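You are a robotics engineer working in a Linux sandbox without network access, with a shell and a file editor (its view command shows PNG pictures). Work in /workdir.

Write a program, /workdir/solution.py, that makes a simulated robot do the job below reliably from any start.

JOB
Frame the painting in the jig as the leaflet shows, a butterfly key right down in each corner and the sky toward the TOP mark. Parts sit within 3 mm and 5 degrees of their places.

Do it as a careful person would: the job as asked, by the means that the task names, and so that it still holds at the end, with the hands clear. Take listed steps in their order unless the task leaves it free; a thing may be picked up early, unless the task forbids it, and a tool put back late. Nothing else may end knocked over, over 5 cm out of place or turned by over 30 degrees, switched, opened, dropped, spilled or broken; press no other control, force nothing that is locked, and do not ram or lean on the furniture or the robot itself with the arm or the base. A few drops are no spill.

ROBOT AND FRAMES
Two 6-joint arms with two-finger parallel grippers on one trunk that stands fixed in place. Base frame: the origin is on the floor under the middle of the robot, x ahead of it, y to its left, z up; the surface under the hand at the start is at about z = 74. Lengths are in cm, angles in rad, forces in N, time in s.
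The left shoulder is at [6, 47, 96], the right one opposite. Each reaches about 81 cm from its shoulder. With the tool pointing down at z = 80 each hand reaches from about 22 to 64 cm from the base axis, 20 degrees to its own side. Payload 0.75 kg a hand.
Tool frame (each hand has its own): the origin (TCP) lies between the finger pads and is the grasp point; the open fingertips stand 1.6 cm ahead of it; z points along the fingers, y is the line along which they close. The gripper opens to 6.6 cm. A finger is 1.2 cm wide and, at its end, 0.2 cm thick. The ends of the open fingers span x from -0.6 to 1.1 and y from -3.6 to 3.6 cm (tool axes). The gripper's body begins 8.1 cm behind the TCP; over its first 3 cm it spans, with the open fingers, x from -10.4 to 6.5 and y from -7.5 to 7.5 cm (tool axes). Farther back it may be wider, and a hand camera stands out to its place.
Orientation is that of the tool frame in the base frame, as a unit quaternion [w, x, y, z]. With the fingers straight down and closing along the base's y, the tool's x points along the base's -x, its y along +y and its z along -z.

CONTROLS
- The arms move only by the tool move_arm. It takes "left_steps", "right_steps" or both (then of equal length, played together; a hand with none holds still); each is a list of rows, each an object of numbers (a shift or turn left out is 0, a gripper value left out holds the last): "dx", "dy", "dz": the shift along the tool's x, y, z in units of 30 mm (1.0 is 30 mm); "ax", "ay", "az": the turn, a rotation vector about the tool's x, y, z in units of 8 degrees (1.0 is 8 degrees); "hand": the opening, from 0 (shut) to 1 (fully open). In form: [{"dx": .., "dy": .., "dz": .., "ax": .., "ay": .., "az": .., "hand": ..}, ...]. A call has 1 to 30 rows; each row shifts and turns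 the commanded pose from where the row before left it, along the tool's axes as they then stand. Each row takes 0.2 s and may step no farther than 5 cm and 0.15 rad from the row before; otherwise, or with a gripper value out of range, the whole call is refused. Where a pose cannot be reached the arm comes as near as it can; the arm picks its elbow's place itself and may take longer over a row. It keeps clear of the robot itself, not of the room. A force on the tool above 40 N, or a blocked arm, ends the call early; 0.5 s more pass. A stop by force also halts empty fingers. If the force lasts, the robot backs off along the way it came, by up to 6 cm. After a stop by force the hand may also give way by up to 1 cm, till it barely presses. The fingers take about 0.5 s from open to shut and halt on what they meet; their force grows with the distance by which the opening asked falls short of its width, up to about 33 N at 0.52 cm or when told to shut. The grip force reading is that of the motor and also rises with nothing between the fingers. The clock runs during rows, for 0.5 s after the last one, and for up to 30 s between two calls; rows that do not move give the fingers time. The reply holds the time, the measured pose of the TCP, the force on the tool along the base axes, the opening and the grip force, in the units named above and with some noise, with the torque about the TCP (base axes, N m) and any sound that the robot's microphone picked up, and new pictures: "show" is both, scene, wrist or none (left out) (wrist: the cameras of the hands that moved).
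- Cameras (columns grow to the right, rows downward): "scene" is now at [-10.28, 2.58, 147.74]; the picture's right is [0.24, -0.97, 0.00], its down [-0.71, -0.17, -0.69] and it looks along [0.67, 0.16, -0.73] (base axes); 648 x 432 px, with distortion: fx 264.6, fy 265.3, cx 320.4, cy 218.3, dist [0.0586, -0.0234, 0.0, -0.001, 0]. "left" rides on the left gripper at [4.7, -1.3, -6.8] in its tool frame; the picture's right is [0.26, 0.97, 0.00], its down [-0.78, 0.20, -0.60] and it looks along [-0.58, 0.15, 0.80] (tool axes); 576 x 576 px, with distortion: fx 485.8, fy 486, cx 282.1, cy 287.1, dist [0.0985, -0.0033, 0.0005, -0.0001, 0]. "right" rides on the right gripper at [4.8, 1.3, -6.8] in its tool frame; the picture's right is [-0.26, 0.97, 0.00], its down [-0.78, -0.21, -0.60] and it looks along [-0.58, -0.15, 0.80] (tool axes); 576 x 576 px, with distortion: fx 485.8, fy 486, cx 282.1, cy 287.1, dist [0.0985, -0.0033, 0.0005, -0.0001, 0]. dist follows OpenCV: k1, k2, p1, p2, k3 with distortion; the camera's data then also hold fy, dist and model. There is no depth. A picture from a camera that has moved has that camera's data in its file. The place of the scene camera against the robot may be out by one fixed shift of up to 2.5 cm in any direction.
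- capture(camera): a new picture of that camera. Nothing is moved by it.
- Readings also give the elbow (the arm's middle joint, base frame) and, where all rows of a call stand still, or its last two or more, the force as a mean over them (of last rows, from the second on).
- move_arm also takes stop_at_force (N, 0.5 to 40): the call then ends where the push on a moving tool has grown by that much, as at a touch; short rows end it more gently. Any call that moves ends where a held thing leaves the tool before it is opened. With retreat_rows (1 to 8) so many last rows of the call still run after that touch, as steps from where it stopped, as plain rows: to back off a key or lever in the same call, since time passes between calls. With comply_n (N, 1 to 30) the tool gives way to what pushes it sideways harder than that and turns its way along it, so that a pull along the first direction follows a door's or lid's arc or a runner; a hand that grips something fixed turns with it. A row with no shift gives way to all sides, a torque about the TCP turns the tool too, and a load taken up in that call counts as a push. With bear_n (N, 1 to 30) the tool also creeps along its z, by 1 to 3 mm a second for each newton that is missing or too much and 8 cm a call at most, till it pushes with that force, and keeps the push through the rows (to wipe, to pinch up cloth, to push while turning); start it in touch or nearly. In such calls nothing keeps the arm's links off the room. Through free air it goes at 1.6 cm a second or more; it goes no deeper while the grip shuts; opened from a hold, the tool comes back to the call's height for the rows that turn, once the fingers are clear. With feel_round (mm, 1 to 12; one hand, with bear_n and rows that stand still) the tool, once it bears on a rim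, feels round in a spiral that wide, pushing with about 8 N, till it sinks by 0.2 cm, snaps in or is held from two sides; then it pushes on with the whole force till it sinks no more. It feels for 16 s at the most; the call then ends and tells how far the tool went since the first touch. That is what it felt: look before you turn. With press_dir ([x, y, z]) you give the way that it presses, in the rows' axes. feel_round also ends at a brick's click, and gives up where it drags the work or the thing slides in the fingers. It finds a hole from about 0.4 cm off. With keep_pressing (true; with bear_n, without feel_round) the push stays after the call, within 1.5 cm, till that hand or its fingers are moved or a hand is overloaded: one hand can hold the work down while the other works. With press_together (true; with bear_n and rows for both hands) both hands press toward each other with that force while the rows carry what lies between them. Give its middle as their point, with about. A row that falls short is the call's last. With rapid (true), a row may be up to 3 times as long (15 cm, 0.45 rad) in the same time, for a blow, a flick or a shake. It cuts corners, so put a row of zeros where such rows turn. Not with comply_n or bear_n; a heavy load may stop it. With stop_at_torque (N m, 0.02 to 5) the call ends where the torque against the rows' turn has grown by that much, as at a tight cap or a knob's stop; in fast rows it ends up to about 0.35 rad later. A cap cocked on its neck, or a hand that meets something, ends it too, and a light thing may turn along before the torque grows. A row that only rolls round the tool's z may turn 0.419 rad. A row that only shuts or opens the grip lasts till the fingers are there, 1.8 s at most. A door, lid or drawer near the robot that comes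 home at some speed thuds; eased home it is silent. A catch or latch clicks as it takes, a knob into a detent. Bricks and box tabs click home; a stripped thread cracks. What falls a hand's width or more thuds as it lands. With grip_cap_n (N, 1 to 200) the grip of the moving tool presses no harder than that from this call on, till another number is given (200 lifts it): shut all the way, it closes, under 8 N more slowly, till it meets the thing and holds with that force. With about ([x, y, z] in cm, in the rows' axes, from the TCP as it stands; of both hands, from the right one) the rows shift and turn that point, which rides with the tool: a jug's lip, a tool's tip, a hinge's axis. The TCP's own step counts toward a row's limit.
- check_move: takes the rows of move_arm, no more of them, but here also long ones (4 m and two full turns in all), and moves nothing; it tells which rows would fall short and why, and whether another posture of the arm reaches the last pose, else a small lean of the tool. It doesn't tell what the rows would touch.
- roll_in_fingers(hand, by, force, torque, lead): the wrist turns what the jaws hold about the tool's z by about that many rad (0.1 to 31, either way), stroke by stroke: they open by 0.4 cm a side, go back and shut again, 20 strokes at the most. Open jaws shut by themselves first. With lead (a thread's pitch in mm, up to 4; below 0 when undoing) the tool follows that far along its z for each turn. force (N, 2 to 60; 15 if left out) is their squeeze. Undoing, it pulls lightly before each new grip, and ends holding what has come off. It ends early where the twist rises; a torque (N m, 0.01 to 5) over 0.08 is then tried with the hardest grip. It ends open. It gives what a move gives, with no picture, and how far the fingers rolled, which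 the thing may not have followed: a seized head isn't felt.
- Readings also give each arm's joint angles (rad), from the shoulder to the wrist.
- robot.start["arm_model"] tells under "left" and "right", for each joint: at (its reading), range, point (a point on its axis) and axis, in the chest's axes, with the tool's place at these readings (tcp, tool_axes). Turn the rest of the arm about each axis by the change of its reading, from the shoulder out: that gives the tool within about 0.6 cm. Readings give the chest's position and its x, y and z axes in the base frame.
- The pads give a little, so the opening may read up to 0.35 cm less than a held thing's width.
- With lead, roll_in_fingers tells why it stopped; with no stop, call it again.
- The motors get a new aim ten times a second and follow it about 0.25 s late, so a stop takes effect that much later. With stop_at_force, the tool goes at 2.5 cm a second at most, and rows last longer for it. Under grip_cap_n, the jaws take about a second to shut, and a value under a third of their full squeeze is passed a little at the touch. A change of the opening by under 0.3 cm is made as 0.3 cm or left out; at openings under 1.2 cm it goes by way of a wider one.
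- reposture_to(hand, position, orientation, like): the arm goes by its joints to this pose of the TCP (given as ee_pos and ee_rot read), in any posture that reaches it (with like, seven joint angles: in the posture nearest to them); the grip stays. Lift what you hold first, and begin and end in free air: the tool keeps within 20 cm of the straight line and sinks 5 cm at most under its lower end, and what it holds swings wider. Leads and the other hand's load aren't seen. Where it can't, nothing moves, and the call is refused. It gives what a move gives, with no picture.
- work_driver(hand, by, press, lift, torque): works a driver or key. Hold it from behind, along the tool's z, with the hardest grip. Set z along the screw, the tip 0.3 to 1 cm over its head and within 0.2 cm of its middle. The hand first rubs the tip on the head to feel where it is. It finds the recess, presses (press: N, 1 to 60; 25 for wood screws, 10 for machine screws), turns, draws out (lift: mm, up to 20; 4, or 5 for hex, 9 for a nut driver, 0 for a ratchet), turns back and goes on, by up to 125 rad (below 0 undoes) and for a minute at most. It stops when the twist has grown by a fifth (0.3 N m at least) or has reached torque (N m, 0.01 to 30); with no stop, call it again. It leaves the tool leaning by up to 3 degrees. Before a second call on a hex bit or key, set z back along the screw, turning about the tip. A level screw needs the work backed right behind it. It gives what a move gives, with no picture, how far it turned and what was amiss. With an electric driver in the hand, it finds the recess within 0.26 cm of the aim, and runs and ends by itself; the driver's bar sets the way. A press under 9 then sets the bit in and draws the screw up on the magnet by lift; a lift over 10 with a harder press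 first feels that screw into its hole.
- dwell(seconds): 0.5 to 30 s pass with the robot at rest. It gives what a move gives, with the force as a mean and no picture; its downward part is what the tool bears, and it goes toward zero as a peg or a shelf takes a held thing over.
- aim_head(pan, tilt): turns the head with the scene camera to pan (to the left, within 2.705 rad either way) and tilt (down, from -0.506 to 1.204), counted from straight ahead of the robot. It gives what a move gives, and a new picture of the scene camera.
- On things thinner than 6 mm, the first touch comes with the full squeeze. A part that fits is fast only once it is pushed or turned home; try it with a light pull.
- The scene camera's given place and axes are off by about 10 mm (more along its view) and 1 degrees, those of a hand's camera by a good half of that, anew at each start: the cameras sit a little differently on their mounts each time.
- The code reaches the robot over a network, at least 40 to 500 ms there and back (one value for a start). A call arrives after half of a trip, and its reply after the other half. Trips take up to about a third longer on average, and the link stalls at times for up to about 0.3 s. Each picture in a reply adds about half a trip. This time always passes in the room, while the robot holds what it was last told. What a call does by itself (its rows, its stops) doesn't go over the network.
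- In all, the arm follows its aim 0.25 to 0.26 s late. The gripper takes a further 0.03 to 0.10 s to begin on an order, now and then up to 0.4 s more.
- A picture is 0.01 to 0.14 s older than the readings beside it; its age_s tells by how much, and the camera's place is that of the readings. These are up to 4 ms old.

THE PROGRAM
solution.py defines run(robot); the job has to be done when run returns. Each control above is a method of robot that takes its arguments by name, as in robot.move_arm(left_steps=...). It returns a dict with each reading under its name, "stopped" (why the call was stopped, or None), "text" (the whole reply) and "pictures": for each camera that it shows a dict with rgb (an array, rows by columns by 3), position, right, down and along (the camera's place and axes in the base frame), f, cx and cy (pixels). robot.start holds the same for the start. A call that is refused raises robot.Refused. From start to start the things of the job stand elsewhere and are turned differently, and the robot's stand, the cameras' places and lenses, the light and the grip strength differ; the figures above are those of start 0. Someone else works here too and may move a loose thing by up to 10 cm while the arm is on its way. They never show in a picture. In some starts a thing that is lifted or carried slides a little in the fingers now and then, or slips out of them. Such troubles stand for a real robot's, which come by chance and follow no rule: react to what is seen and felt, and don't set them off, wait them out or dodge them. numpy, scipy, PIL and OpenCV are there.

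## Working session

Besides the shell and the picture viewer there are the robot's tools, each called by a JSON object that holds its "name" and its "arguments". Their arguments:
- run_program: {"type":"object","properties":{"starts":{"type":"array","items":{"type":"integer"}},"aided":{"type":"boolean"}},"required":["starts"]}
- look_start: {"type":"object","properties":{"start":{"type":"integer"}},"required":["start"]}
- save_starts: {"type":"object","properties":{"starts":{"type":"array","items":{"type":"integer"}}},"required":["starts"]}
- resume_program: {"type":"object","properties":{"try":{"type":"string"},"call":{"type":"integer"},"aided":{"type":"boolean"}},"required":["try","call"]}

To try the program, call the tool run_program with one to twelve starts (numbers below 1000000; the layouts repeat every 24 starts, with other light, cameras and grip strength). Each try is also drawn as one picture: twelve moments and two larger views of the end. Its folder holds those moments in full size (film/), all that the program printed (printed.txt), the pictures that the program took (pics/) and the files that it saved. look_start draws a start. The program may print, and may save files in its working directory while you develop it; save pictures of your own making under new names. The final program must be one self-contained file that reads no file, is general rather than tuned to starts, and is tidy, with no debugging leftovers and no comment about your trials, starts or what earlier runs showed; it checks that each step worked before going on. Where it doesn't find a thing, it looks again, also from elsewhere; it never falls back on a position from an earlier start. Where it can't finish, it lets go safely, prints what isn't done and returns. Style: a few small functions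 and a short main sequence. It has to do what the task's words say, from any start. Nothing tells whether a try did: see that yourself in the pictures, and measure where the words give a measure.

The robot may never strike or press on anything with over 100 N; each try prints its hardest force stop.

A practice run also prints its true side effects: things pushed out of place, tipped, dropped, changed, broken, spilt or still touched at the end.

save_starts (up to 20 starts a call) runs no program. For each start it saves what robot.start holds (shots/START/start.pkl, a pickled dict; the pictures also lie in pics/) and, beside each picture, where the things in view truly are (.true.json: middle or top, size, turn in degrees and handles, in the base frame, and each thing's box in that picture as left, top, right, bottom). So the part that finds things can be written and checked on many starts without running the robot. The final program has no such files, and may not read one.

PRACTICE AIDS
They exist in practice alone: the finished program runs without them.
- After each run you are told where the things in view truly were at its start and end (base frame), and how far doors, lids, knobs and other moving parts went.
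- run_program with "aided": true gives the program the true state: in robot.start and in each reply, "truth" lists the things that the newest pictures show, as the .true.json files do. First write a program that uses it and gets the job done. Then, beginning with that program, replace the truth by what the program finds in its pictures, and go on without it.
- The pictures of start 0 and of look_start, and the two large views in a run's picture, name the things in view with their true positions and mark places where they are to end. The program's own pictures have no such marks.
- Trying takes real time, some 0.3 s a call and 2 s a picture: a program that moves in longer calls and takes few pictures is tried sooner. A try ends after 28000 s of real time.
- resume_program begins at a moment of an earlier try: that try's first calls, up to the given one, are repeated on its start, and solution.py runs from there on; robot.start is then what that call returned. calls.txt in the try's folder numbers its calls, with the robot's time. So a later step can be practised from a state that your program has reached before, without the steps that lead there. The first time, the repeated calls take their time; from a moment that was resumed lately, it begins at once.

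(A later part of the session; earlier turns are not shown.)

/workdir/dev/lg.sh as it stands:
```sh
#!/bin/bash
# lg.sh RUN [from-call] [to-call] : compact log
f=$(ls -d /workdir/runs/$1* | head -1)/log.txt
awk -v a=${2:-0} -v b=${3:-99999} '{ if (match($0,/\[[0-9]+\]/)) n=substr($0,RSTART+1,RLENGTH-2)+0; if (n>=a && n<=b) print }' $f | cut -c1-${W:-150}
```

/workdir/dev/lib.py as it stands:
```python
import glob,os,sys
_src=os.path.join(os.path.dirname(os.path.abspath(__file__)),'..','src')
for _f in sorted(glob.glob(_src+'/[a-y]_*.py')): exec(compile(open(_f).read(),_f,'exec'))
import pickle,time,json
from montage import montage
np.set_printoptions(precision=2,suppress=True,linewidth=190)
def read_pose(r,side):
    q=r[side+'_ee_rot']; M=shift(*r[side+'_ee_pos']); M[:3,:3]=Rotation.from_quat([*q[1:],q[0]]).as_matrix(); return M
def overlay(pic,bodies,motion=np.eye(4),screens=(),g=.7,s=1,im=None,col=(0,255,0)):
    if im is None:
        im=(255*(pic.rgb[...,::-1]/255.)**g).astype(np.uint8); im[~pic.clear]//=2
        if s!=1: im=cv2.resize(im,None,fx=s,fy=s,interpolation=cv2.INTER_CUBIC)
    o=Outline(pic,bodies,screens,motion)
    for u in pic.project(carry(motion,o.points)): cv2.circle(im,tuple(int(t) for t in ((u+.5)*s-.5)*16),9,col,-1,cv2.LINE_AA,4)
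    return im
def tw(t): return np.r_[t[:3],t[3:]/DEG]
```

```bash
cd /workdir; sed -i "s/w (\\\\S+) h (\\\\S+)',last)/w (\\\\S+)(?: h )?(\\\\S*)',last)/" dev/t_ins.py; python3 dev/t_ins.py 031 032 033 035 036
```

```text
(1.0, -30) 0 / 1 scores good 0.00..0.00
      start83 375 r bottom left  0.59  ! the right hand cannot re
(1.0, -10) 1 / 1 scores good 0.70..0.70
(1.0, 20) 8 / 26 scores good 0.65..0.70
      start61 221 r top right  0.57  ! the key was let slip
      start61 253 r top right  0.62 p(0.98)p(0.97)p(0.94)p(0.92) ! the key does not go in
      start61 350 r top right  0.64 p(1.)p(0.96)p(0.97)p(0.96) ! the key does not go in
      start61 428 r top right  0.64 p(0.72)p(0.85)p(0.78)p(0.87) ! the key does not go in
      start61 546 r top right  0.60 p(0.95)p(0.98)p(0.99)p(0.99) ! the key does not go in
      start61 642 r top right  0.58 p(0.81)p(0.92)p(0.93)p(0.99) ! the key does not go in
      start61 760 r top right  0.61 p(0.98)p(0.87)p(0.96)p(0.94) ! the key does not go in
      start61 905 r top right  0.64 p(0.89)p(0.99)p(0.98)p(0.93) ! the key does not go in
      start61 992 r top right  0.60 p(0.9)p(0.97)p(0.97)p(0.97) ! the key does not go inp(-0.04)
      start62 204 r top right  0.64  ! the key was let slip
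      start62 261 r top right  0.67 p(0.99)p(0.99)p(0.53)p(0.72) ! the key does not go in
      start62 344 r top right  0.66 p(0.84)p(0.94)p(0.28)p(1.12) ! the key does not go in
      start62 463 r top right  0.65 p(0.96)p(0.98)p(0.16)P ! the right arm was stoppe
      start68 238 r top right  0.63  ! the key was let slip
      start68 300 r top right  0.62 p(0.92)p(0.94)p(0.94) ! the right hand cannot re
      start68 435 r top right  0.64 p(1.09)p(1.06)p(1.04)p(1.03) ! the key does not go in
      start73 245 r top right  0.67  ! the key slipped out
      start78 444 r bottom left  0.68 p(0.7) ! the key slipped out
(1.0, 28) 11 / 14 scores good 0.63..0.71
      start62 599 l top left  0.65 p(0.55)p(0.63)p(0.63)p(0.31) ! the key does not go in
      start62 668 l top left  0.60  ! the key was let slip
      start73 387 l top left  0.67  ! the key slipped out
(1.1, -40) 1 / 3 scores good 0.57..0.57
      start119 285 l top left 1.0 0.62  ! the left hand cannot rea
      start143 328 l top left 1.0 0.52 p(0.49) ! the key slipped out
(1.1, -35) 2 / 3 scores good 0.60..0.61
      start111 332 r bottom left 1.0 0.62 p(0.6) ! the key slipped out
(1.1, -30) 0 / 1 scores good 0.00..0.00
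      start135 370 r bottom left 1.0 0.59 p(0.76)lp(0.03)P
(1.1, -10) 5 / 5 scores good 0.63..0.70
(1.1, 10) 5 / 5 scores good 0.63..0.69
(1.1, 20) 30 / 39 scores good 0.59..0.76
      start107 422 r bottom left 0.9 0.68 p(0.41)lP
      start108 167 r top right 0.9 0.73 p(0.61)lP
      start109 391 r bottom left 0.9 0.71 p(0.48)lP
      start111 172 r top right 0.9 0.66 p(0.54)lP
      start114 418 r bottom left 0.9 0.72 p(0.38)lP
      start97 255 r top right 0.9 0.70 p(0.6)lP
      start97 497 r bottom left 0.9 0.66 p(0.69)l ! the right hand cannot re
      start117 191 r top right 0.9 0.72 p(0.17)P !lost
      start140 413 r bottom left 0.9 0.70 p(0.79)lP
(1.1, 28) 17 / 21 scores good 0.57..0.70
      start97 343 l top left 1.0 0.63  ! the left hand cannot rea
      start117 344 l top left 1.0 0.62 p(0.51)l ! the left hand cannot rea
      start119 488 r bottom left 1.0 0.69 p(0.7)lp(0.61)l ! the right hand cannot re
      start144 614 r bottom left 1.0 0.69 p(0.67)l ! the right hand cannot re
(1.1, 35) 5 / 7 scores good 0.62..0.70
      start144 239 r top right 1.0 0.75 p(0.4) ! the right hand cannot re
      start144 330 r top right 1.0 0.72 p(0.54)lp(0.64) ! the key slipped out
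(2.2, -24) 1 / 1 scores good 0.72..0.72
(2.2, -18) 1 / 1 scores good 0.65..0.65
(2.2, -10) 27 / 31 scores good 0.67..0.82
      start82 310 r bottom right  0.74 p(0.5)lp(0.23)P
      start117 479 r bottom right 0.8 0.70 p(0.12)P !lost
      start138 336 r bottom right 0.8 0.69 p(0.41)P !lost
      start142 306 r bottom right 0.8 0.38 p(0.54)lp(0.53)lp(0.5)l ! the key does not go in
(2.2, 0) 6 / 6 scores good 0.61..0.76
(2.2, 10) 2 / 2 scores good 0.56..0.62
(2.2, 20) 3 / 4 scores good 0.73..0.76
      start119 379 r bottom right 0.9 0.68 p(0.6)lp(-0.31)P
(2.2, 28) 2 / 2 scores good 0.71..0.72
(2.2, 35) 1 / 4 scores good 0.65..0.65
      start118 296 r top left 1.0 0.62 p(0.62) ! the key slipped out
      start118 398 r top left 1.0 0.64 p(0.64) ! the key slipped out
      start142 244 r top left 1.0 0.69 p(0.65) ! the key slipped out
```

```bash
cd /workdir; dev/lg.sh 036_start138 330 351 | cut -c1-130; python3 dev/show.py 036_start138 349 351 s=1.3 cols=2
```

```text
  [330] =to r 1.3 off [ 0.04  0.01 -0.03] [ 0.1 -0.  -0.2] F[-4. -1.  1.]
  [331] =align JRRRRKK pic331 s0.00 n0 d[0. 0. 0.] r[0. 0. 0.]
    [331] =align K pic331 s0.61 n199 d[-0.04 -0.    0.09] r[ 0.1 -0.1  0. ]
  [331] =check_part True (40.84 -35.91 74.00 y39.9 t0.0)
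  [331] on r 1.3 off [ 0.06  0.   -0.07] [ 0.   0.  -0.1] F[-4. -1.  1.]
  [332] =on r 0.0 off [0.06 0.09 0.1 ] [ 0.  -0.5 -0.2] F[-3.  1.  1.]
  [333] =fingers_to 0.00 -> 2.07
  [334] =fingers_to 2.67 -> 2.69
  [335] =fingers_to 0.00 -> 2.07
[336] put bottom right key (42.15 -6.97 75.80 y134.4 t0.0)
  [337] =align K pic337 s0.65 n192 d[ 0.25 -0.05 -0.13] r[ 0.8 -0.4 -0.7]
  [337] =align K pic337 s0.70 n194 d[ 0.27 -0.08 -0.22] r[ 1.1 -0.1 -0.5]
  [337] =align JRRRRKK pic337 s0.00 n0 d[0. 0. 0.] r[0. 0. 0.]
  [338] =route r q[ 0.81  0.92  0.88 -0.04  1.56  0.01] miss [-8. -4. 11.  0. -6. -7.]
  [339] =align K pic339 s0.66 n190 d[-0.01 -0.01  0.  ] r[-0.4  0.2 -0.1]
  [339] =align JRRRRKK pic339 s0.49 n1097 d[-0.04  0.07  0.18] r[0.7 0.6 0.1]
  [339] =align J pic339 s0.60 n621 d[-0.06  0.09  0.29] r[-0.1  0.3  0.1]
  [339] =align R pic339 s0.85 n76 d[-0.03  0.09  0.03] r[ 0.2  0.  -0.3]
  [339] =align R pic339 s0.65 n101 d[ 0.06 -0.12 -0.  ] r[ 0.  -0.  -0.4]
  [339] =align R pic339 s0.62 n62 d[0.04 0.02 0.02] r[ 0.  -0.   0.1]
  [339] =align R pic339 s0.77 n133 d[ 0.06 -0.07 -0.08] r[-0.   0.   0.1]
  [339] =align R pic339 s0.76 n106 d[-0.01  0.12  0.  ] r[ 0.   0.  -0.2]
  [339] =align R pic339 s0.53 n169 d[ 0.05 -0.19  0.  ] r[ 0.   0.  -0.4]
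  [339] =align R pic339 s0.62 n61 d[0.05 0.06 0.  ] r[0.  0.  0.1]
  [339] =align R pic339 s0.71 n137 d[ 0.   -0.09  0.  ] r[ 0.   0.  -0.1]
  [341] =to r 2.0 off [-0.39  0.26 -0.26] [0.1 0.1 0.3] F[3. 2. 1.]
  [342] =align K pic342 s0.67 n192 d[-0.02 -0.02  0.01] r[-0.6  0.5 -0.1]
  [342] =align JRRRRKK pic342 s0.51 n1049 d[ 0.01 -0.05  0.09] r[0.1 0.  0. ]
  [342] =align J pic342 s0.54 n671 d[ 0.   -0.04  0.03] r[-0.2  0.1  0. ]
  [342] =align R pic342 s0.94 n18 d[ 0.01 -0.01  0.01] r[ 0.  -0.  -0.1]
  [342] =align R pic342 s0.60 n93 d[-0.07  0.06 -0.1 ] r[-0.   0.1  0.4]
  [342] =align R pic342 s0.74 n105 d[0.01 0.03 0.03] r[ 0.  -0.   0.2]
  [342] =align R pic342 s0.78 n47 d[ 0.11 -0.02  0.  ] r[ 0.   0.  -0.3]
  [342] =align R pic342 s0.58 n132 d[-0.09  0.08  0.  ] r[0.  0.  0.1]
  [342] =align R pic342 s0.61 n186 d[0.02 0.03 0.  ] r[0.  0.  0.2]
    [343] =to r 0.8 off [ 0.2  -0.1   0.06] [-0.1 -0.  -0.1] F[1. 2. 0.]
    [345] =to r 0.8 off [-0.09 -0.02 -0.16] [-0.   0.1  0. ] F[-0. -1. -1.]
    [346] =align K pic346 s0.71 n189 d[-0.02 -0.02  0.02] r[-0.6  0.6 -0.3]
    [346] =align JRRRRKK pic346 s0.53 n882 d[ 0.02 -0.01 -0.04] r[-0.1  0.6 -0.1]
    [346] =align J pic346 s0.52 n573 d[-0.01  0.03  0.14] r[-0.2  0.2  0. ]
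    [346] =align R pic346 s0.63 n59 d[ 0.01 -0.03 -0.1 ] r[-0.1  0.1  0.4]
    [346] =align R pic346 s0.70 n143 d[-0.04 -0.05  0.02] r[0.1 0.  0.1]
    [346] =align R pic346 s0.58 n102 d[-0.04 -0.15  0.  ] r[0.  0.  0.3]
    [346] =align R pic346 s0.66 n150 d[-0.03 -0.04  0.  ] r[0.  0.  0.2]
    [348] =to r 0.8 off [0.05 0.08 0.19] [-0.   0.1 -0. ] F[2. 0. 2.]
    [349] =align K pic349 s0.73 n181 d[-0.1  -0.02  0.15] r[-0.1  0.9  0.1]
    [349] =align JRRRRKK pic349 s0.51 n897 d[-0.04  0.    0.09] r[ 0.2  0.3 -0. ]
    [349] =align J pic349 s0.55 n586 d[-0.05  0.02  0.13] r[-0.1  0.2  0. ]
    [349] =align R pic349 s0.67 n99 d[ 0.08  0.17 -0.15] r[-0.1  0.1  0. ]
    [349] =align R pic349 s0.68 n143 d[-0.01 -0.01  0.03] r[ 0.1  0.  -0.1]
    [349] =align R pic349 s0.51 n136 d[-0.03  0.08  0.  ] r[0.  0.  0.6]
    [349] =align R pic349 s0.65 n158 d[-0. -0.  0.] r[0. 0. 0.]
  [349] =line_up (42.08 -7.08 77.38 y135.1 t0.3) truth []
  [349] on r 0.8 off [-0.05  0.04  0.21] [0.5 0.3 0.1] F[2. 0. 2.]
  [350] =on r 0.0 off [-0.01 -0.03  0.41] [0.6 0.4 0.2] F[-6. -5.  6.]
  [351] =align K pic351 s0.69 n176 d[-0.03 -0.02  0.02] r[-0.6  0.8 -0.5]
  [351] =align JRRRRKK pic351 s0.52 n855 d[ 0.04 -0.02  0.08] r[ 0.4  0.2 -0. ]
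  [351] =align J pic351 s0.54 n566 d[0.02 0.   0.09] r[-0.1  0.1 -0. ]
  [351] =align R pic351 s0.64 n96 d[-0.03 -0.03 -0.02] r[-0.   0.   0.2]
  [351] =align R pic351 s0.72 n147 d[-0.04 -0.04  0.04] r[ 0.1 -0.  -0.1]
  [351] =align R pic351 s0.59 n109 d[-0.04 -0.03  0.  ] r[0.  0.  0.2]
  [351] =align R pic351 s0.71 n144 d[-0.02 -0.02  0.  ] r[0. 0. 0.]
  [351] let_go (42.14 -7.08 76.54 y134.5 t0.3)
```

View /workdir/dev/m.png

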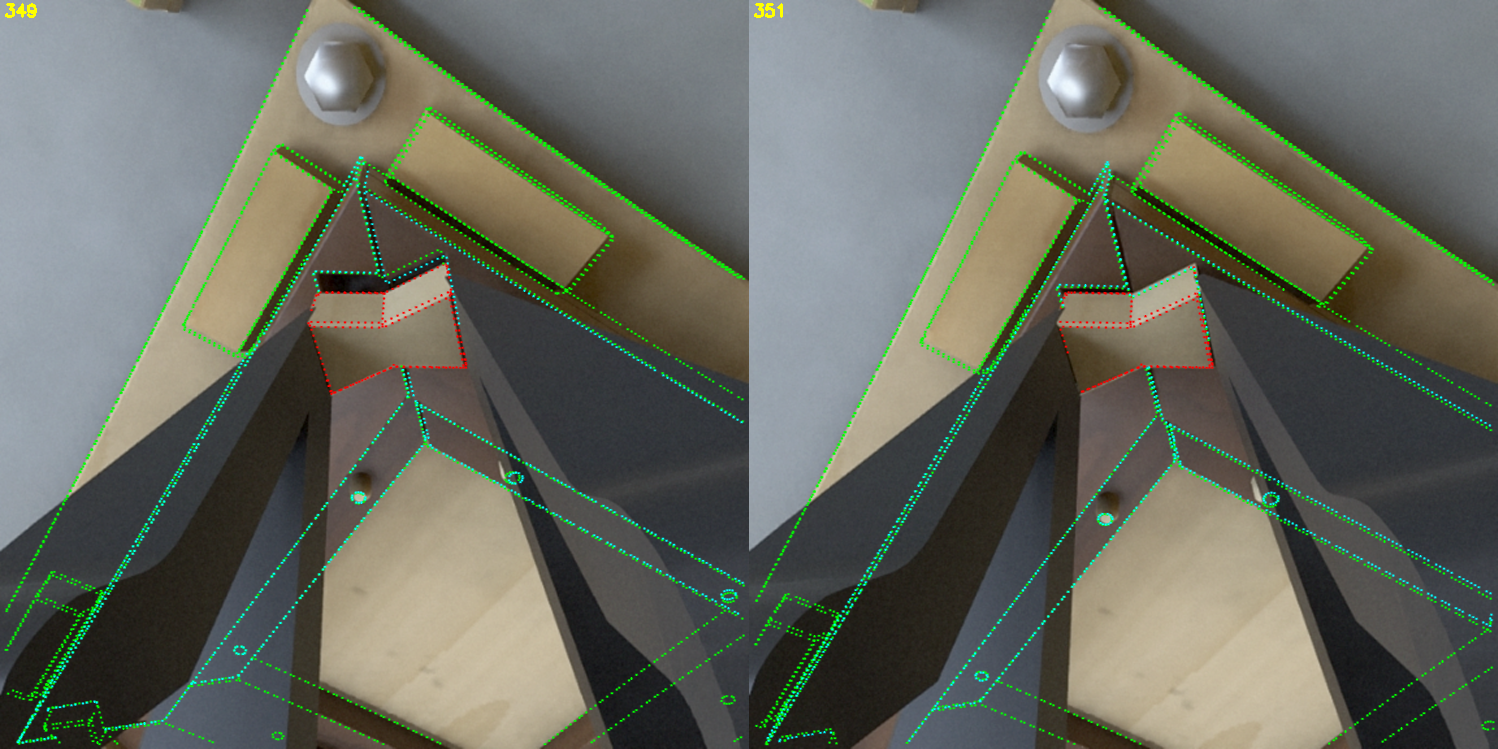

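```bash
cd /workdir; sed -n '/^def level/,$p' src/b_shapes.py; python3 dev/show.py 036_start138 355 370 368 w=K c=80 s=3 cols=3 o=0
```

```text
def level(outline, z):
    return np.array([(x, y, z) for x, y in outline], float)


def prism(outline, low, high):
    return np.r_[level(outline, low), level(outline, high)]


def ring(corners):
    return list(zip(corners, np.roll(corners, -1, axis=0)))


def oblong(x0, x1, y0, y1):
    return [(x0, y0), (x1, y0), (x1, y1), (x0, y1)]


def box_edges(outline, low, high):
    foot, top = level(outline, low), level(outline, high)
    return ring(foot) + ring(top) + list(zip(foot, top))


HALF = 9.05
RAIL_TOP, RAIL_FACE, LEDGE_TOP, RAIL_WIDTH = 1.8, 3.0, 0.8, 4.3
SOCKET_FLOOR, SOCKET_FROM_TIP = 0.6, 2.1
KEY_HEIGHT, PANEL_HEIGHT, PLATE, BLOCK_TOP = 1.6, 2.0, 1.2, 0.8


def rail_shape():
    """Origin under the middle of the outer face; x along the rail, y toward its ledge."""
    tip = np.array([HALF, 0.0])
    along, into = np.array([-1, 1]) / np.sqrt(2), np.array([-1, -1]) / np.sqrt(2)
    socket = [tip + along * (SOCKET_FROM_TIP + s) + into * d
              for s, d in ((-0.41, 0), (-0.70, 1.135), (0.70, 1.135), (0.41, 0))]
    end = [tip, *socket, np.array([HALF - RAIL_FACE, RAIL_FACE])]
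    knee = np.array([HALF - RAIL_WIDTH, RAIL_WIDTH])
    flip = np.array([-1, 1])
    foot = [tip, knee, knee * flip, tip * flip]
    ledge = level([end[-1], knee, knee * flip, end[-1] * flip], LEDGE_TOP)
    edges = ring(level(end + [p * flip for p in end[::-1]], RAIL_TOP - 0.015))
    edges += ring(level(foot, 0)) + ring(ledge)[:3]
    solids = [prism(foot, 0, SOCKET_FLOOR),
              prism([end[-1], knee, knee * flip, end[-1] * flip], 0, LEDGE_TOP),
              prism([socket[2], socket[3], end[-1], end[-1] * flip, socket[3] * flip,
                     socket[2] * flip], 0, RAIL_TOP),
              prism([(socket[1][0], 0), socket[1], socket[2], socket[2] * flip,
                     socket[1] * flip, (-socket[1][0], 0)], 0, RAIL_TOP),
              prism(oblong(-6, 6, 0, RAIL_FACE), 0, RAIL_TOP)]
    for side in (1, flip):
        edges += [prism([tip * side], 0, RAIL_TOP), prism([knee * side], 0, LEDGE_TOP)]
        solids.append(prism(np.array([tip, socket[0], socket[1], (socket[1][0], 0)]) * side,
                            0, RAIL_TOP))
        pin = np.array([3.0, 3.65]) * side
        around = np.array([(np.cos(a), np.sin(a)) for a in np.arange(8) * np.pi / 4])
        edges += ring(level(pin + 0.16 * around, 1.38))
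        solids.append(np.r_[prism(pin + 0.3 * around, 0.7, 1.2), level(pin + 0.15 * around, 1.38)])
    return Shape(edges, solids)


def key_shape():
    """Origin under the waist; x from end to end. The foot is chamfered, the top bevelled."""
    def bow(inset, z):
        half, waist = 1.1 - inset, 0.385 - 1.03 * inset
        wing = waist + 0.243 * half
        return level([(half, wing), (0, waist), (-half, wing),
                      (-half, -wing), (0, -waist), (half, -wing)], z)
    bows = np.array([bow(0.13, 0), bow(0, 0.3), bow(0, KEY_HEIGHT - 0.09), bow(0.04, KEY_HEIGHT)])
    edges = [edge for corners in bows for edge in ring(corners)]
    edges += [edge for i in range(6) for edge in zip(bows[:, i], bows[1:, i])]
    return Shape(edges, [bows[:, half].reshape(-1, 3) for half in ([0, 1, 4, 5], [1, 2, 3, 4])])


def panel_shape():
    """Origin under the middle; x toward the sky."""
    outline = oblong(-5.95, 5.95, -2.925, 2.925)
    return Shape(box_edges(outline, 0, PANEL_HEIGHT), [prism(outline, 0, PANEL_HEIGHT)])


def jig_shape():
    """Origin on the plate in the middle of the frame; x toward the TOP mark."""
    plate = oblong(-11.1, 12.9, -11.1, 11.1)
    edges = ring(level(plate, 0)) + ring(level(plate, -PLATE))
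    edges += ring(level(oblong(11.0, 12.4, -2.19, 2.19), 0))
    solids = [prism(plate, -PLATE, 0)]
    section = [(9.12, 0), (9.12, 0.5), (9.34, BLOCK_TOP), (10.54, BLOCK_TOP), (10.54, 0)]
    for quarter, side in itertools.product(range(4), (1, -1)):
        a, b = (carry(turn(2, quarter * np.pi / 2), [(x, side * y, z) for x, z in section])
                for y in (4.58, 8.58))
        edges += ring(a) + ring(b) + list(zip(a, b))
        solids.append(np.r_[a, b])
    return Shape(edges, solids)


def trimmings_shape():
    """The label and the four bolts on the jig's plate."""
    around = 0.8 * np.array([(np.cos(a), np.sin(a)) for a in np.arange(8) * np.pi / 4])
    label = oblong(11.0, 12.4, -2.19, 2.19)
    bolts = [prism(around + middle, 0, 0.4) for middle in oblong(-10.1, 11.9, -10.1, 10.1)]
    return Shape(ring(level(label, 0)), [prism(label, 0, 0.05), *bolts])


TIP = np.array([0.37, 0.0, 1.6])


def finger_shape():
    """The finger on the tool's +y side when shut, in the tool frame."""
    near, far, back = (0.87, 0, 1.61), (-0.13, 0, 1.59), (0.87, 0.152, 1.61)
    roots = [(1.855, 0.527, -3.475), (-1.925, 0.492, -3.54), (1.9, 2.404, -3.475), (-1.925, 2.4, -3.54)]
    edges = np.array([(near, far), (near, back), (near, roots[0]), (far, roots[1]),
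                      (back, roots[2]), ((0.244, 0.178, -0.153), (0.898, 0.527, -3.49))])
    blade = [near, far, back, (-0.13, 0.152, 1.59), *roots]
    heel = [*roots, *((x, y, z) for x, z in ((2.45, -4.3), (2.5, -6), (-2.2, -6)) for y in (0.55, 2.9))]
    return Shape(edges, [np.array(blade), np.array(heel)])


RAIL, KEY, PANEL = rail_shape(), key_shape(), panel_shape()
JIG, TRIMMINGS, FINGER = jig_shape(), trimmings_shape(), finger_shape()


def fingers(tool, gap):
    return [Body(FINGER, tool @ np.diag([1, side, 1, 1]) @ shift(y=gap / 2)) for side in (1, -1)]
```

View /workdir/dev/m.png

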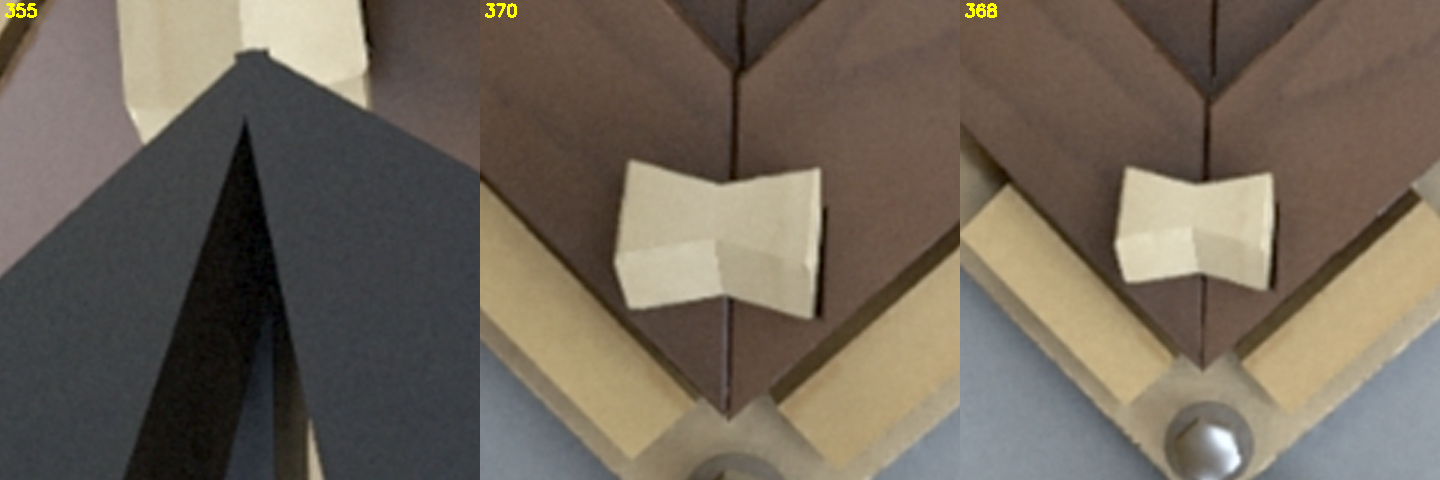

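```bash
cd /workdir; wc -l src/*.py; cat src/a_geometry.py src/b_shapes.py
```

```text
    80 src/a_geometry.py
   169 src/b_shapes.py
   221 src/c_vision.py
    66 src/d_kinematics.py
    93 src/e_finding.py
   291 src/f_arm.py
    70 src/g_maps.py
   341 src/h_bench.py
   304 src/i_plan.py
   254 src/j_search.py
   287 src/k_skills.py
   100 src/z_main.py
  2276 total
"""Frame a two-panel painting in a jig: four mitred rails, four butterfly keys, two panels.

Lengths are in cm and angles in rad. A pose is a 4 x 4 matrix in the base frame.
"""
import copy
import itertools
from collections import Counter, namedtuple

import cv2
import numpy as np
from numpy.linalg import inv, norm
from scipy.spatial import ConvexHull
from scipy.spatial.transform import Rotation

DEG = np.pi / 180
TABLE = 74.0
RANDOM = np.random.default_rng(1)


# ---------------------------------------------------------------- poses

def shift(x=0.0, y=0.0, z=0.0):
    pose = np.eye(4)
    pose[:3, 3] = x, y, z
    return pose


def turn(axis, angle):
    """Pose (or stack of poses) turned about axis 0, 1 or 2."""
    angle = np.asarray(angle, float)
    pose = np.broadcast_to(np.eye(4), angle.shape + (4, 4)).copy()
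    i, j = (axis + 1) % 3, (axis + 2) % 3
    pose[..., i, i] = pose[..., j, j] = np.cos(angle)
    pose[..., j, i], pose[..., i, j] = np.sin(angle), -np.sin(angle)
    return pose


def planar(x, y, z, yaw):
    return shift(x, y, z) @ turn(2, yaw)


def yaw_of(pose):
    return np.arctan2(pose[1, 0], pose[0, 0])


def wrap(angle, period=2 * np.pi):
    return (angle + period / 2) % period - period / 2


def carry(pose, points):
    """Points taken from a pose's frame into its parent's."""
    return np.asarray(points, float) @ pose[:3, :3].T + pose[:3, 3]


def screw(twist, centre=np.zeros(3)):
    """The motion that shifts `centre` by twist[:3] and turns about it by twist[3:]."""
    pose = np.eye(4)
    pose[:3, :3] = Rotation.from_rotvec(twist[3:]).as_matrix()
    pose[:3, 3] = twist[:3] + centre - pose[:3, :3] @ centre
    return pose


def between(start, end):
    """Shift and rotation vector, in the base axes, from one pose to another."""
    rotation = Rotation.from_matrix(end[:3, :3] @ start[:3, :3].T)
    return np.r_[end[:3, 3] - start[:3, 3], rotation.as_rotvec()]


STILL = np.zeros((0, 6))


def wobble(pose, shifts, turns):
    """Twists about the base origin: typical shifts along, and turns about, a pose's axes."""
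    axes = pose[:3, :3].T
    moves = np.c_[axes * np.reshape(shifts, (-1, 1)), np.zeros((3, 3))]
    spins = axes * np.reshape(turns, (-1, 1))
    modes = np.r_[moves, np.c_[np.cross(pose[:3, 3], spins), spins]]
    return modes[norm(modes, axis=1) > 0]


# ---------------------------------------------------------------- shapes

class Shape:
    """Visible edges, sampled every millimetre, and the convex solids that hide them."""

    def __init__(self, edges, solids):
        points, tangents = [], []
        for a, b in edges:
            n = max(2, int(norm(b - a) / 0.1))
            points.append(a + np.outer((np.arange(n) + 0.5) / n, b - a))
            tangents.append(np.tile((b - a) / norm(b - a), (n, 1)))
        self.points, self.tangents = np.concatenate(points), np.concatenate(tangents)
        self.solids = solids
        self.planes = [np.unique(ConvexHull(s).equations.round(5), axis=0) for s in solids]
        self.corners = np.concatenate(solids)
        self.middle, self.size = (self.corners.max(0) + self.corners.min(0)) / 2, np.ptp(self.corners, axis=0)

    def hides(self, eye, points):
        """Which points lie behind the shape as seen from the eye (all in the shape's frame)."""
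        hidden = np.zeros(len(points), bool)
        for planes in self.planes:
            a = planes[:, :3] @ eye + planes[:, 3] + 0.02
            b = points @ planes[:, :3].T + planes[:, 3] + 0.02
            t = a / np.where(a == b, 1e-9, a - b)
            enter = np.where(a > 0, np.where(b <= 0, t, 1), 0).max(1)
            leave = np.where((a <= 0) & (b > 0), t, 1).min(1)
            hidden |= enter < leave
        return hidden

    def gap(self, points):
        """Rough signed distance of points from the shape."""
        return np.min([(points @ p[:, :3].T + p[:, 3]).max(-1) for p in self.planes], axis=0)

    def lowered(self, pose, floor):
        """A pose shifted up or down until the shape touches a floor."""
        return shift(z=floor - carry(pose, self.corners)[:, 2].min()) @ pose

    def resting(self, pose, floor):
        """The nearest pose in which the shape lies on a floor with one of its six sides."""
        axis = pose[:3, np.abs(pose[2, :3]).argmax()]
        spin = Rotation.align_vectors([[0, 0, 1]], [axis * np.sign(axis[2])])[0].as_rotvec()
        return self.lowered(screw(np.r_[0, 0, 0, spin], carry(pose, self.middle)) @ pose, floor)


Body = namedtuple("Body", "shape pose")


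def level(outline, z):
    return np.array([(x, y, z) for x, y in outline], float)


def prism(outline, low, high):
    return np.r_[level(outline, low), level(outline, high)]


def ring(corners):
    return list(zip(corners, np.roll(corners, -1, axis=0)))


def oblong(x0, x1, y0, y1):
    return [(x0, y0), (x1, y0), (x1, y1), (x0, y1)]


def box_edges(outline, low, high):
    foot, top = level(outline, low), level(outline, high)
    return ring(foot) + ring(top) + list(zip(foot, top))


HALF = 9.05
RAIL_TOP, RAIL_FACE, LEDGE_TOP, RAIL_WIDTH = 1.8, 3.0, 0.8, 4.3
SOCKET_FLOOR, SOCKET_FROM_TIP = 0.6, 2.1
KEY_HEIGHT, PANEL_HEIGHT, PLATE, BLOCK_TOP = 1.6, 2.0, 1.2, 0.8


def rail_shape():
    """Origin under the middle of the outer face; x along the rail, y toward its ledge."""
    tip = np.array([HALF, 0.0])
    along, into = np.array([-1, 1]) / np.sqrt(2), np.array([-1, -1]) / np.sqrt(2)
    socket = [tip + along * (SOCKET_FROM_TIP + s) + into * d
              for s, d in ((-0.41, 0), (-0.70, 1.135), (0.70, 1.135), (0.41, 0))]
    end = [tip, *socket, np.array([HALF - RAIL_FACE, RAIL_FACE])]
    knee = np.array([HALF - RAIL_WIDTH, RAIL_WIDTH])
    flip = np.array([-1, 1])
    foot = [tip, knee, knee * flip, tip * flip]
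    ledge = level([end[-1], knee, knee * flip, end[-1] * flip], LEDGE_TOP)
    edges = ring(level(end + [p * flip for p in end[::-1]], RAIL_TOP - 0.015))
    edges += ring(level(foot, 0)) + ring(ledge)[:3]
    solids = [prism(foot, 0, SOCKET_FLOOR),
              prism([end[-1], knee, knee * flip, end[-1] * flip], 0, LEDGE_TOP),
              prism([socket[2], socket[3], end[-1], end[-1] * flip, socket[3] * flip,
                     socket[2] * flip], 0, RAIL_TOP),
              prism([(socket[1][0], 0), socket[1], socket[2], socket[2] * flip,
                     socket[1] * flip, (-socket[1][0], 0)], 0, RAIL_TOP),
              prism(oblong(-6, 6, 0, RAIL_FACE), 0, RAIL_TOP)]
    for side in (1, flip):
        edges += [prism([tip * side], 0, RAIL_TOP), prism([knee * side], 0, LEDGE_TOP)]
        solids.append(prism(np.array([tip, socket[0], socket[1], (socket[1][0], 0)]) * side,
                            0, RAIL_TOP))
        pin = np.array([3.0, 3.65]) * side
        around = np.array([(np.cos(a), np.sin(a)) for a in np.arange(8) * np.pi / 4])
        edges += ring(level(pin + 0.16 * around, 1.38))
        solids.append(np.r_[prism(pin + 0.3 * around, 0.7, 1.2), level(pin + 0.15 * around, 1.38)])
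    return Shape(edges, solids)


def key_shape():
    """Origin under the waist; x from end to end. The foot is chamfered, the top bevelled."""
    def bow(inset, z):
        half, waist = 1.1 - inset, 0.385 - 1.03 * inset
        wing = waist + 0.243 * half
        return level([(half, wing), (0, waist), (-half, wing),
                      (-half, -wing), (0, -waist), (half, -wing)], z)
    bows = np.array([bow(0.13, 0), bow(0, 0.3), bow(0, KEY_HEIGHT - 0.09), bow(0.04, KEY_HEIGHT)])
    edges = [edge for corners in bows for edge in ring(corners)]
    edges += [edge for i in range(6) for edge in zip(bows[:, i], bows[1:, i])]
    return Shape(edges, [bows[:, half].reshape(-1, 3) for half in ([0, 1, 4, 5], [1, 2, 3, 4])])


def panel_shape():
    """Origin under the middle; x toward the sky."""
    outline = oblong(-5.95, 5.95, -2.925, 2.925)
    return Shape(box_edges(outline, 0, PANEL_HEIGHT), [prism(outline, 0, PANEL_HEIGHT)])


def jig_shape():
    """Origin on the plate in the middle of the frame; x toward the TOP mark."""
    plate = oblong(-11.1, 12.9, -11.1, 11.1)
    edges = ring(level(plate, 0)) + ring(level(plate, -PLATE))
    edges += ring(level(oblong(11.0, 12.4, -2.19, 2.19), 0))
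    solids = [prism(plate, -PLATE, 0)]
    section = [(9.12, 0), (9.12, 0.5), (9.34, BLOCK_TOP), (10.54, BLOCK_TOP), (10.54, 0)]
    for quarter, side in itertools.product(range(4), (1, -1)):
        a, b = (carry(turn(2, quarter * np.pi / 2), [(x, side * y, z) for x, z in section])
                for y in (4.58, 8.58))
        edges += ring(a) + ring(b) + list(zip(a, b))
        solids.append(np.r_[a, b])
    return Shape(edges, solids)


def trimmings_shape():
    """The label and the four bolts on the jig's plate."""
    around = 0.8 * np.array([(np.cos(a), np.sin(a)) for a in np.arange(8) * np.pi / 4])
    label = oblong(11.0, 12.4, -2.19, 2.19)
    bolts = [prism(around + middle, 0, 0.4) for middle in oblong(-10.1, 11.9, -10.1, 10.1)]
    return Shape(ring(level(label, 0)), [prism(label, 0, 0.05), *bolts])


TIP = np.array([0.37, 0.0, 1.6])


def finger_shape():
    """The finger on the tool's +y side when shut, in the tool frame."""
    near, far, back = (0.87, 0, 1.61), (-0.13, 0, 1.59), (0.87, 0.152, 1.61)
    roots = [(1.855, 0.527, -3.475), (-1.925, 0.492, -3.54), (1.9, 2.404, -3.475), (-1.925, 2.4, -3.54)]
    edges = np.array([(near, far), (near, back), (near, roots[0]), (far, roots[1]),
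                      (back, roots[2]), ((0.244, 0.178, -0.153), (0.898, 0.527, -3.49))])
    blade = [near, far, back, (-0.13, 0.152, 1.59), *roots]
    heel = [*roots, *((x, y, z) for x, z in ((2.45, -4.3), (2.5, -6), (-2.2, -6)) for y in (0.55, 2.9))]
    return Shape(edges, [np.array(blade), np.array(heel)])


RAIL, KEY, PANEL = rail_shape(), key_shape(), panel_shape()
JIG, TRIMMINGS, FINGER = jig_shape(), trimmings_shape(), finger_shape()


def fingers(tool, gap):
    return [Body(FINGER, tool @ np.diag([1, side, 1, 1]) @ shift(y=gap / 2)) for side in (1, -1)]
```

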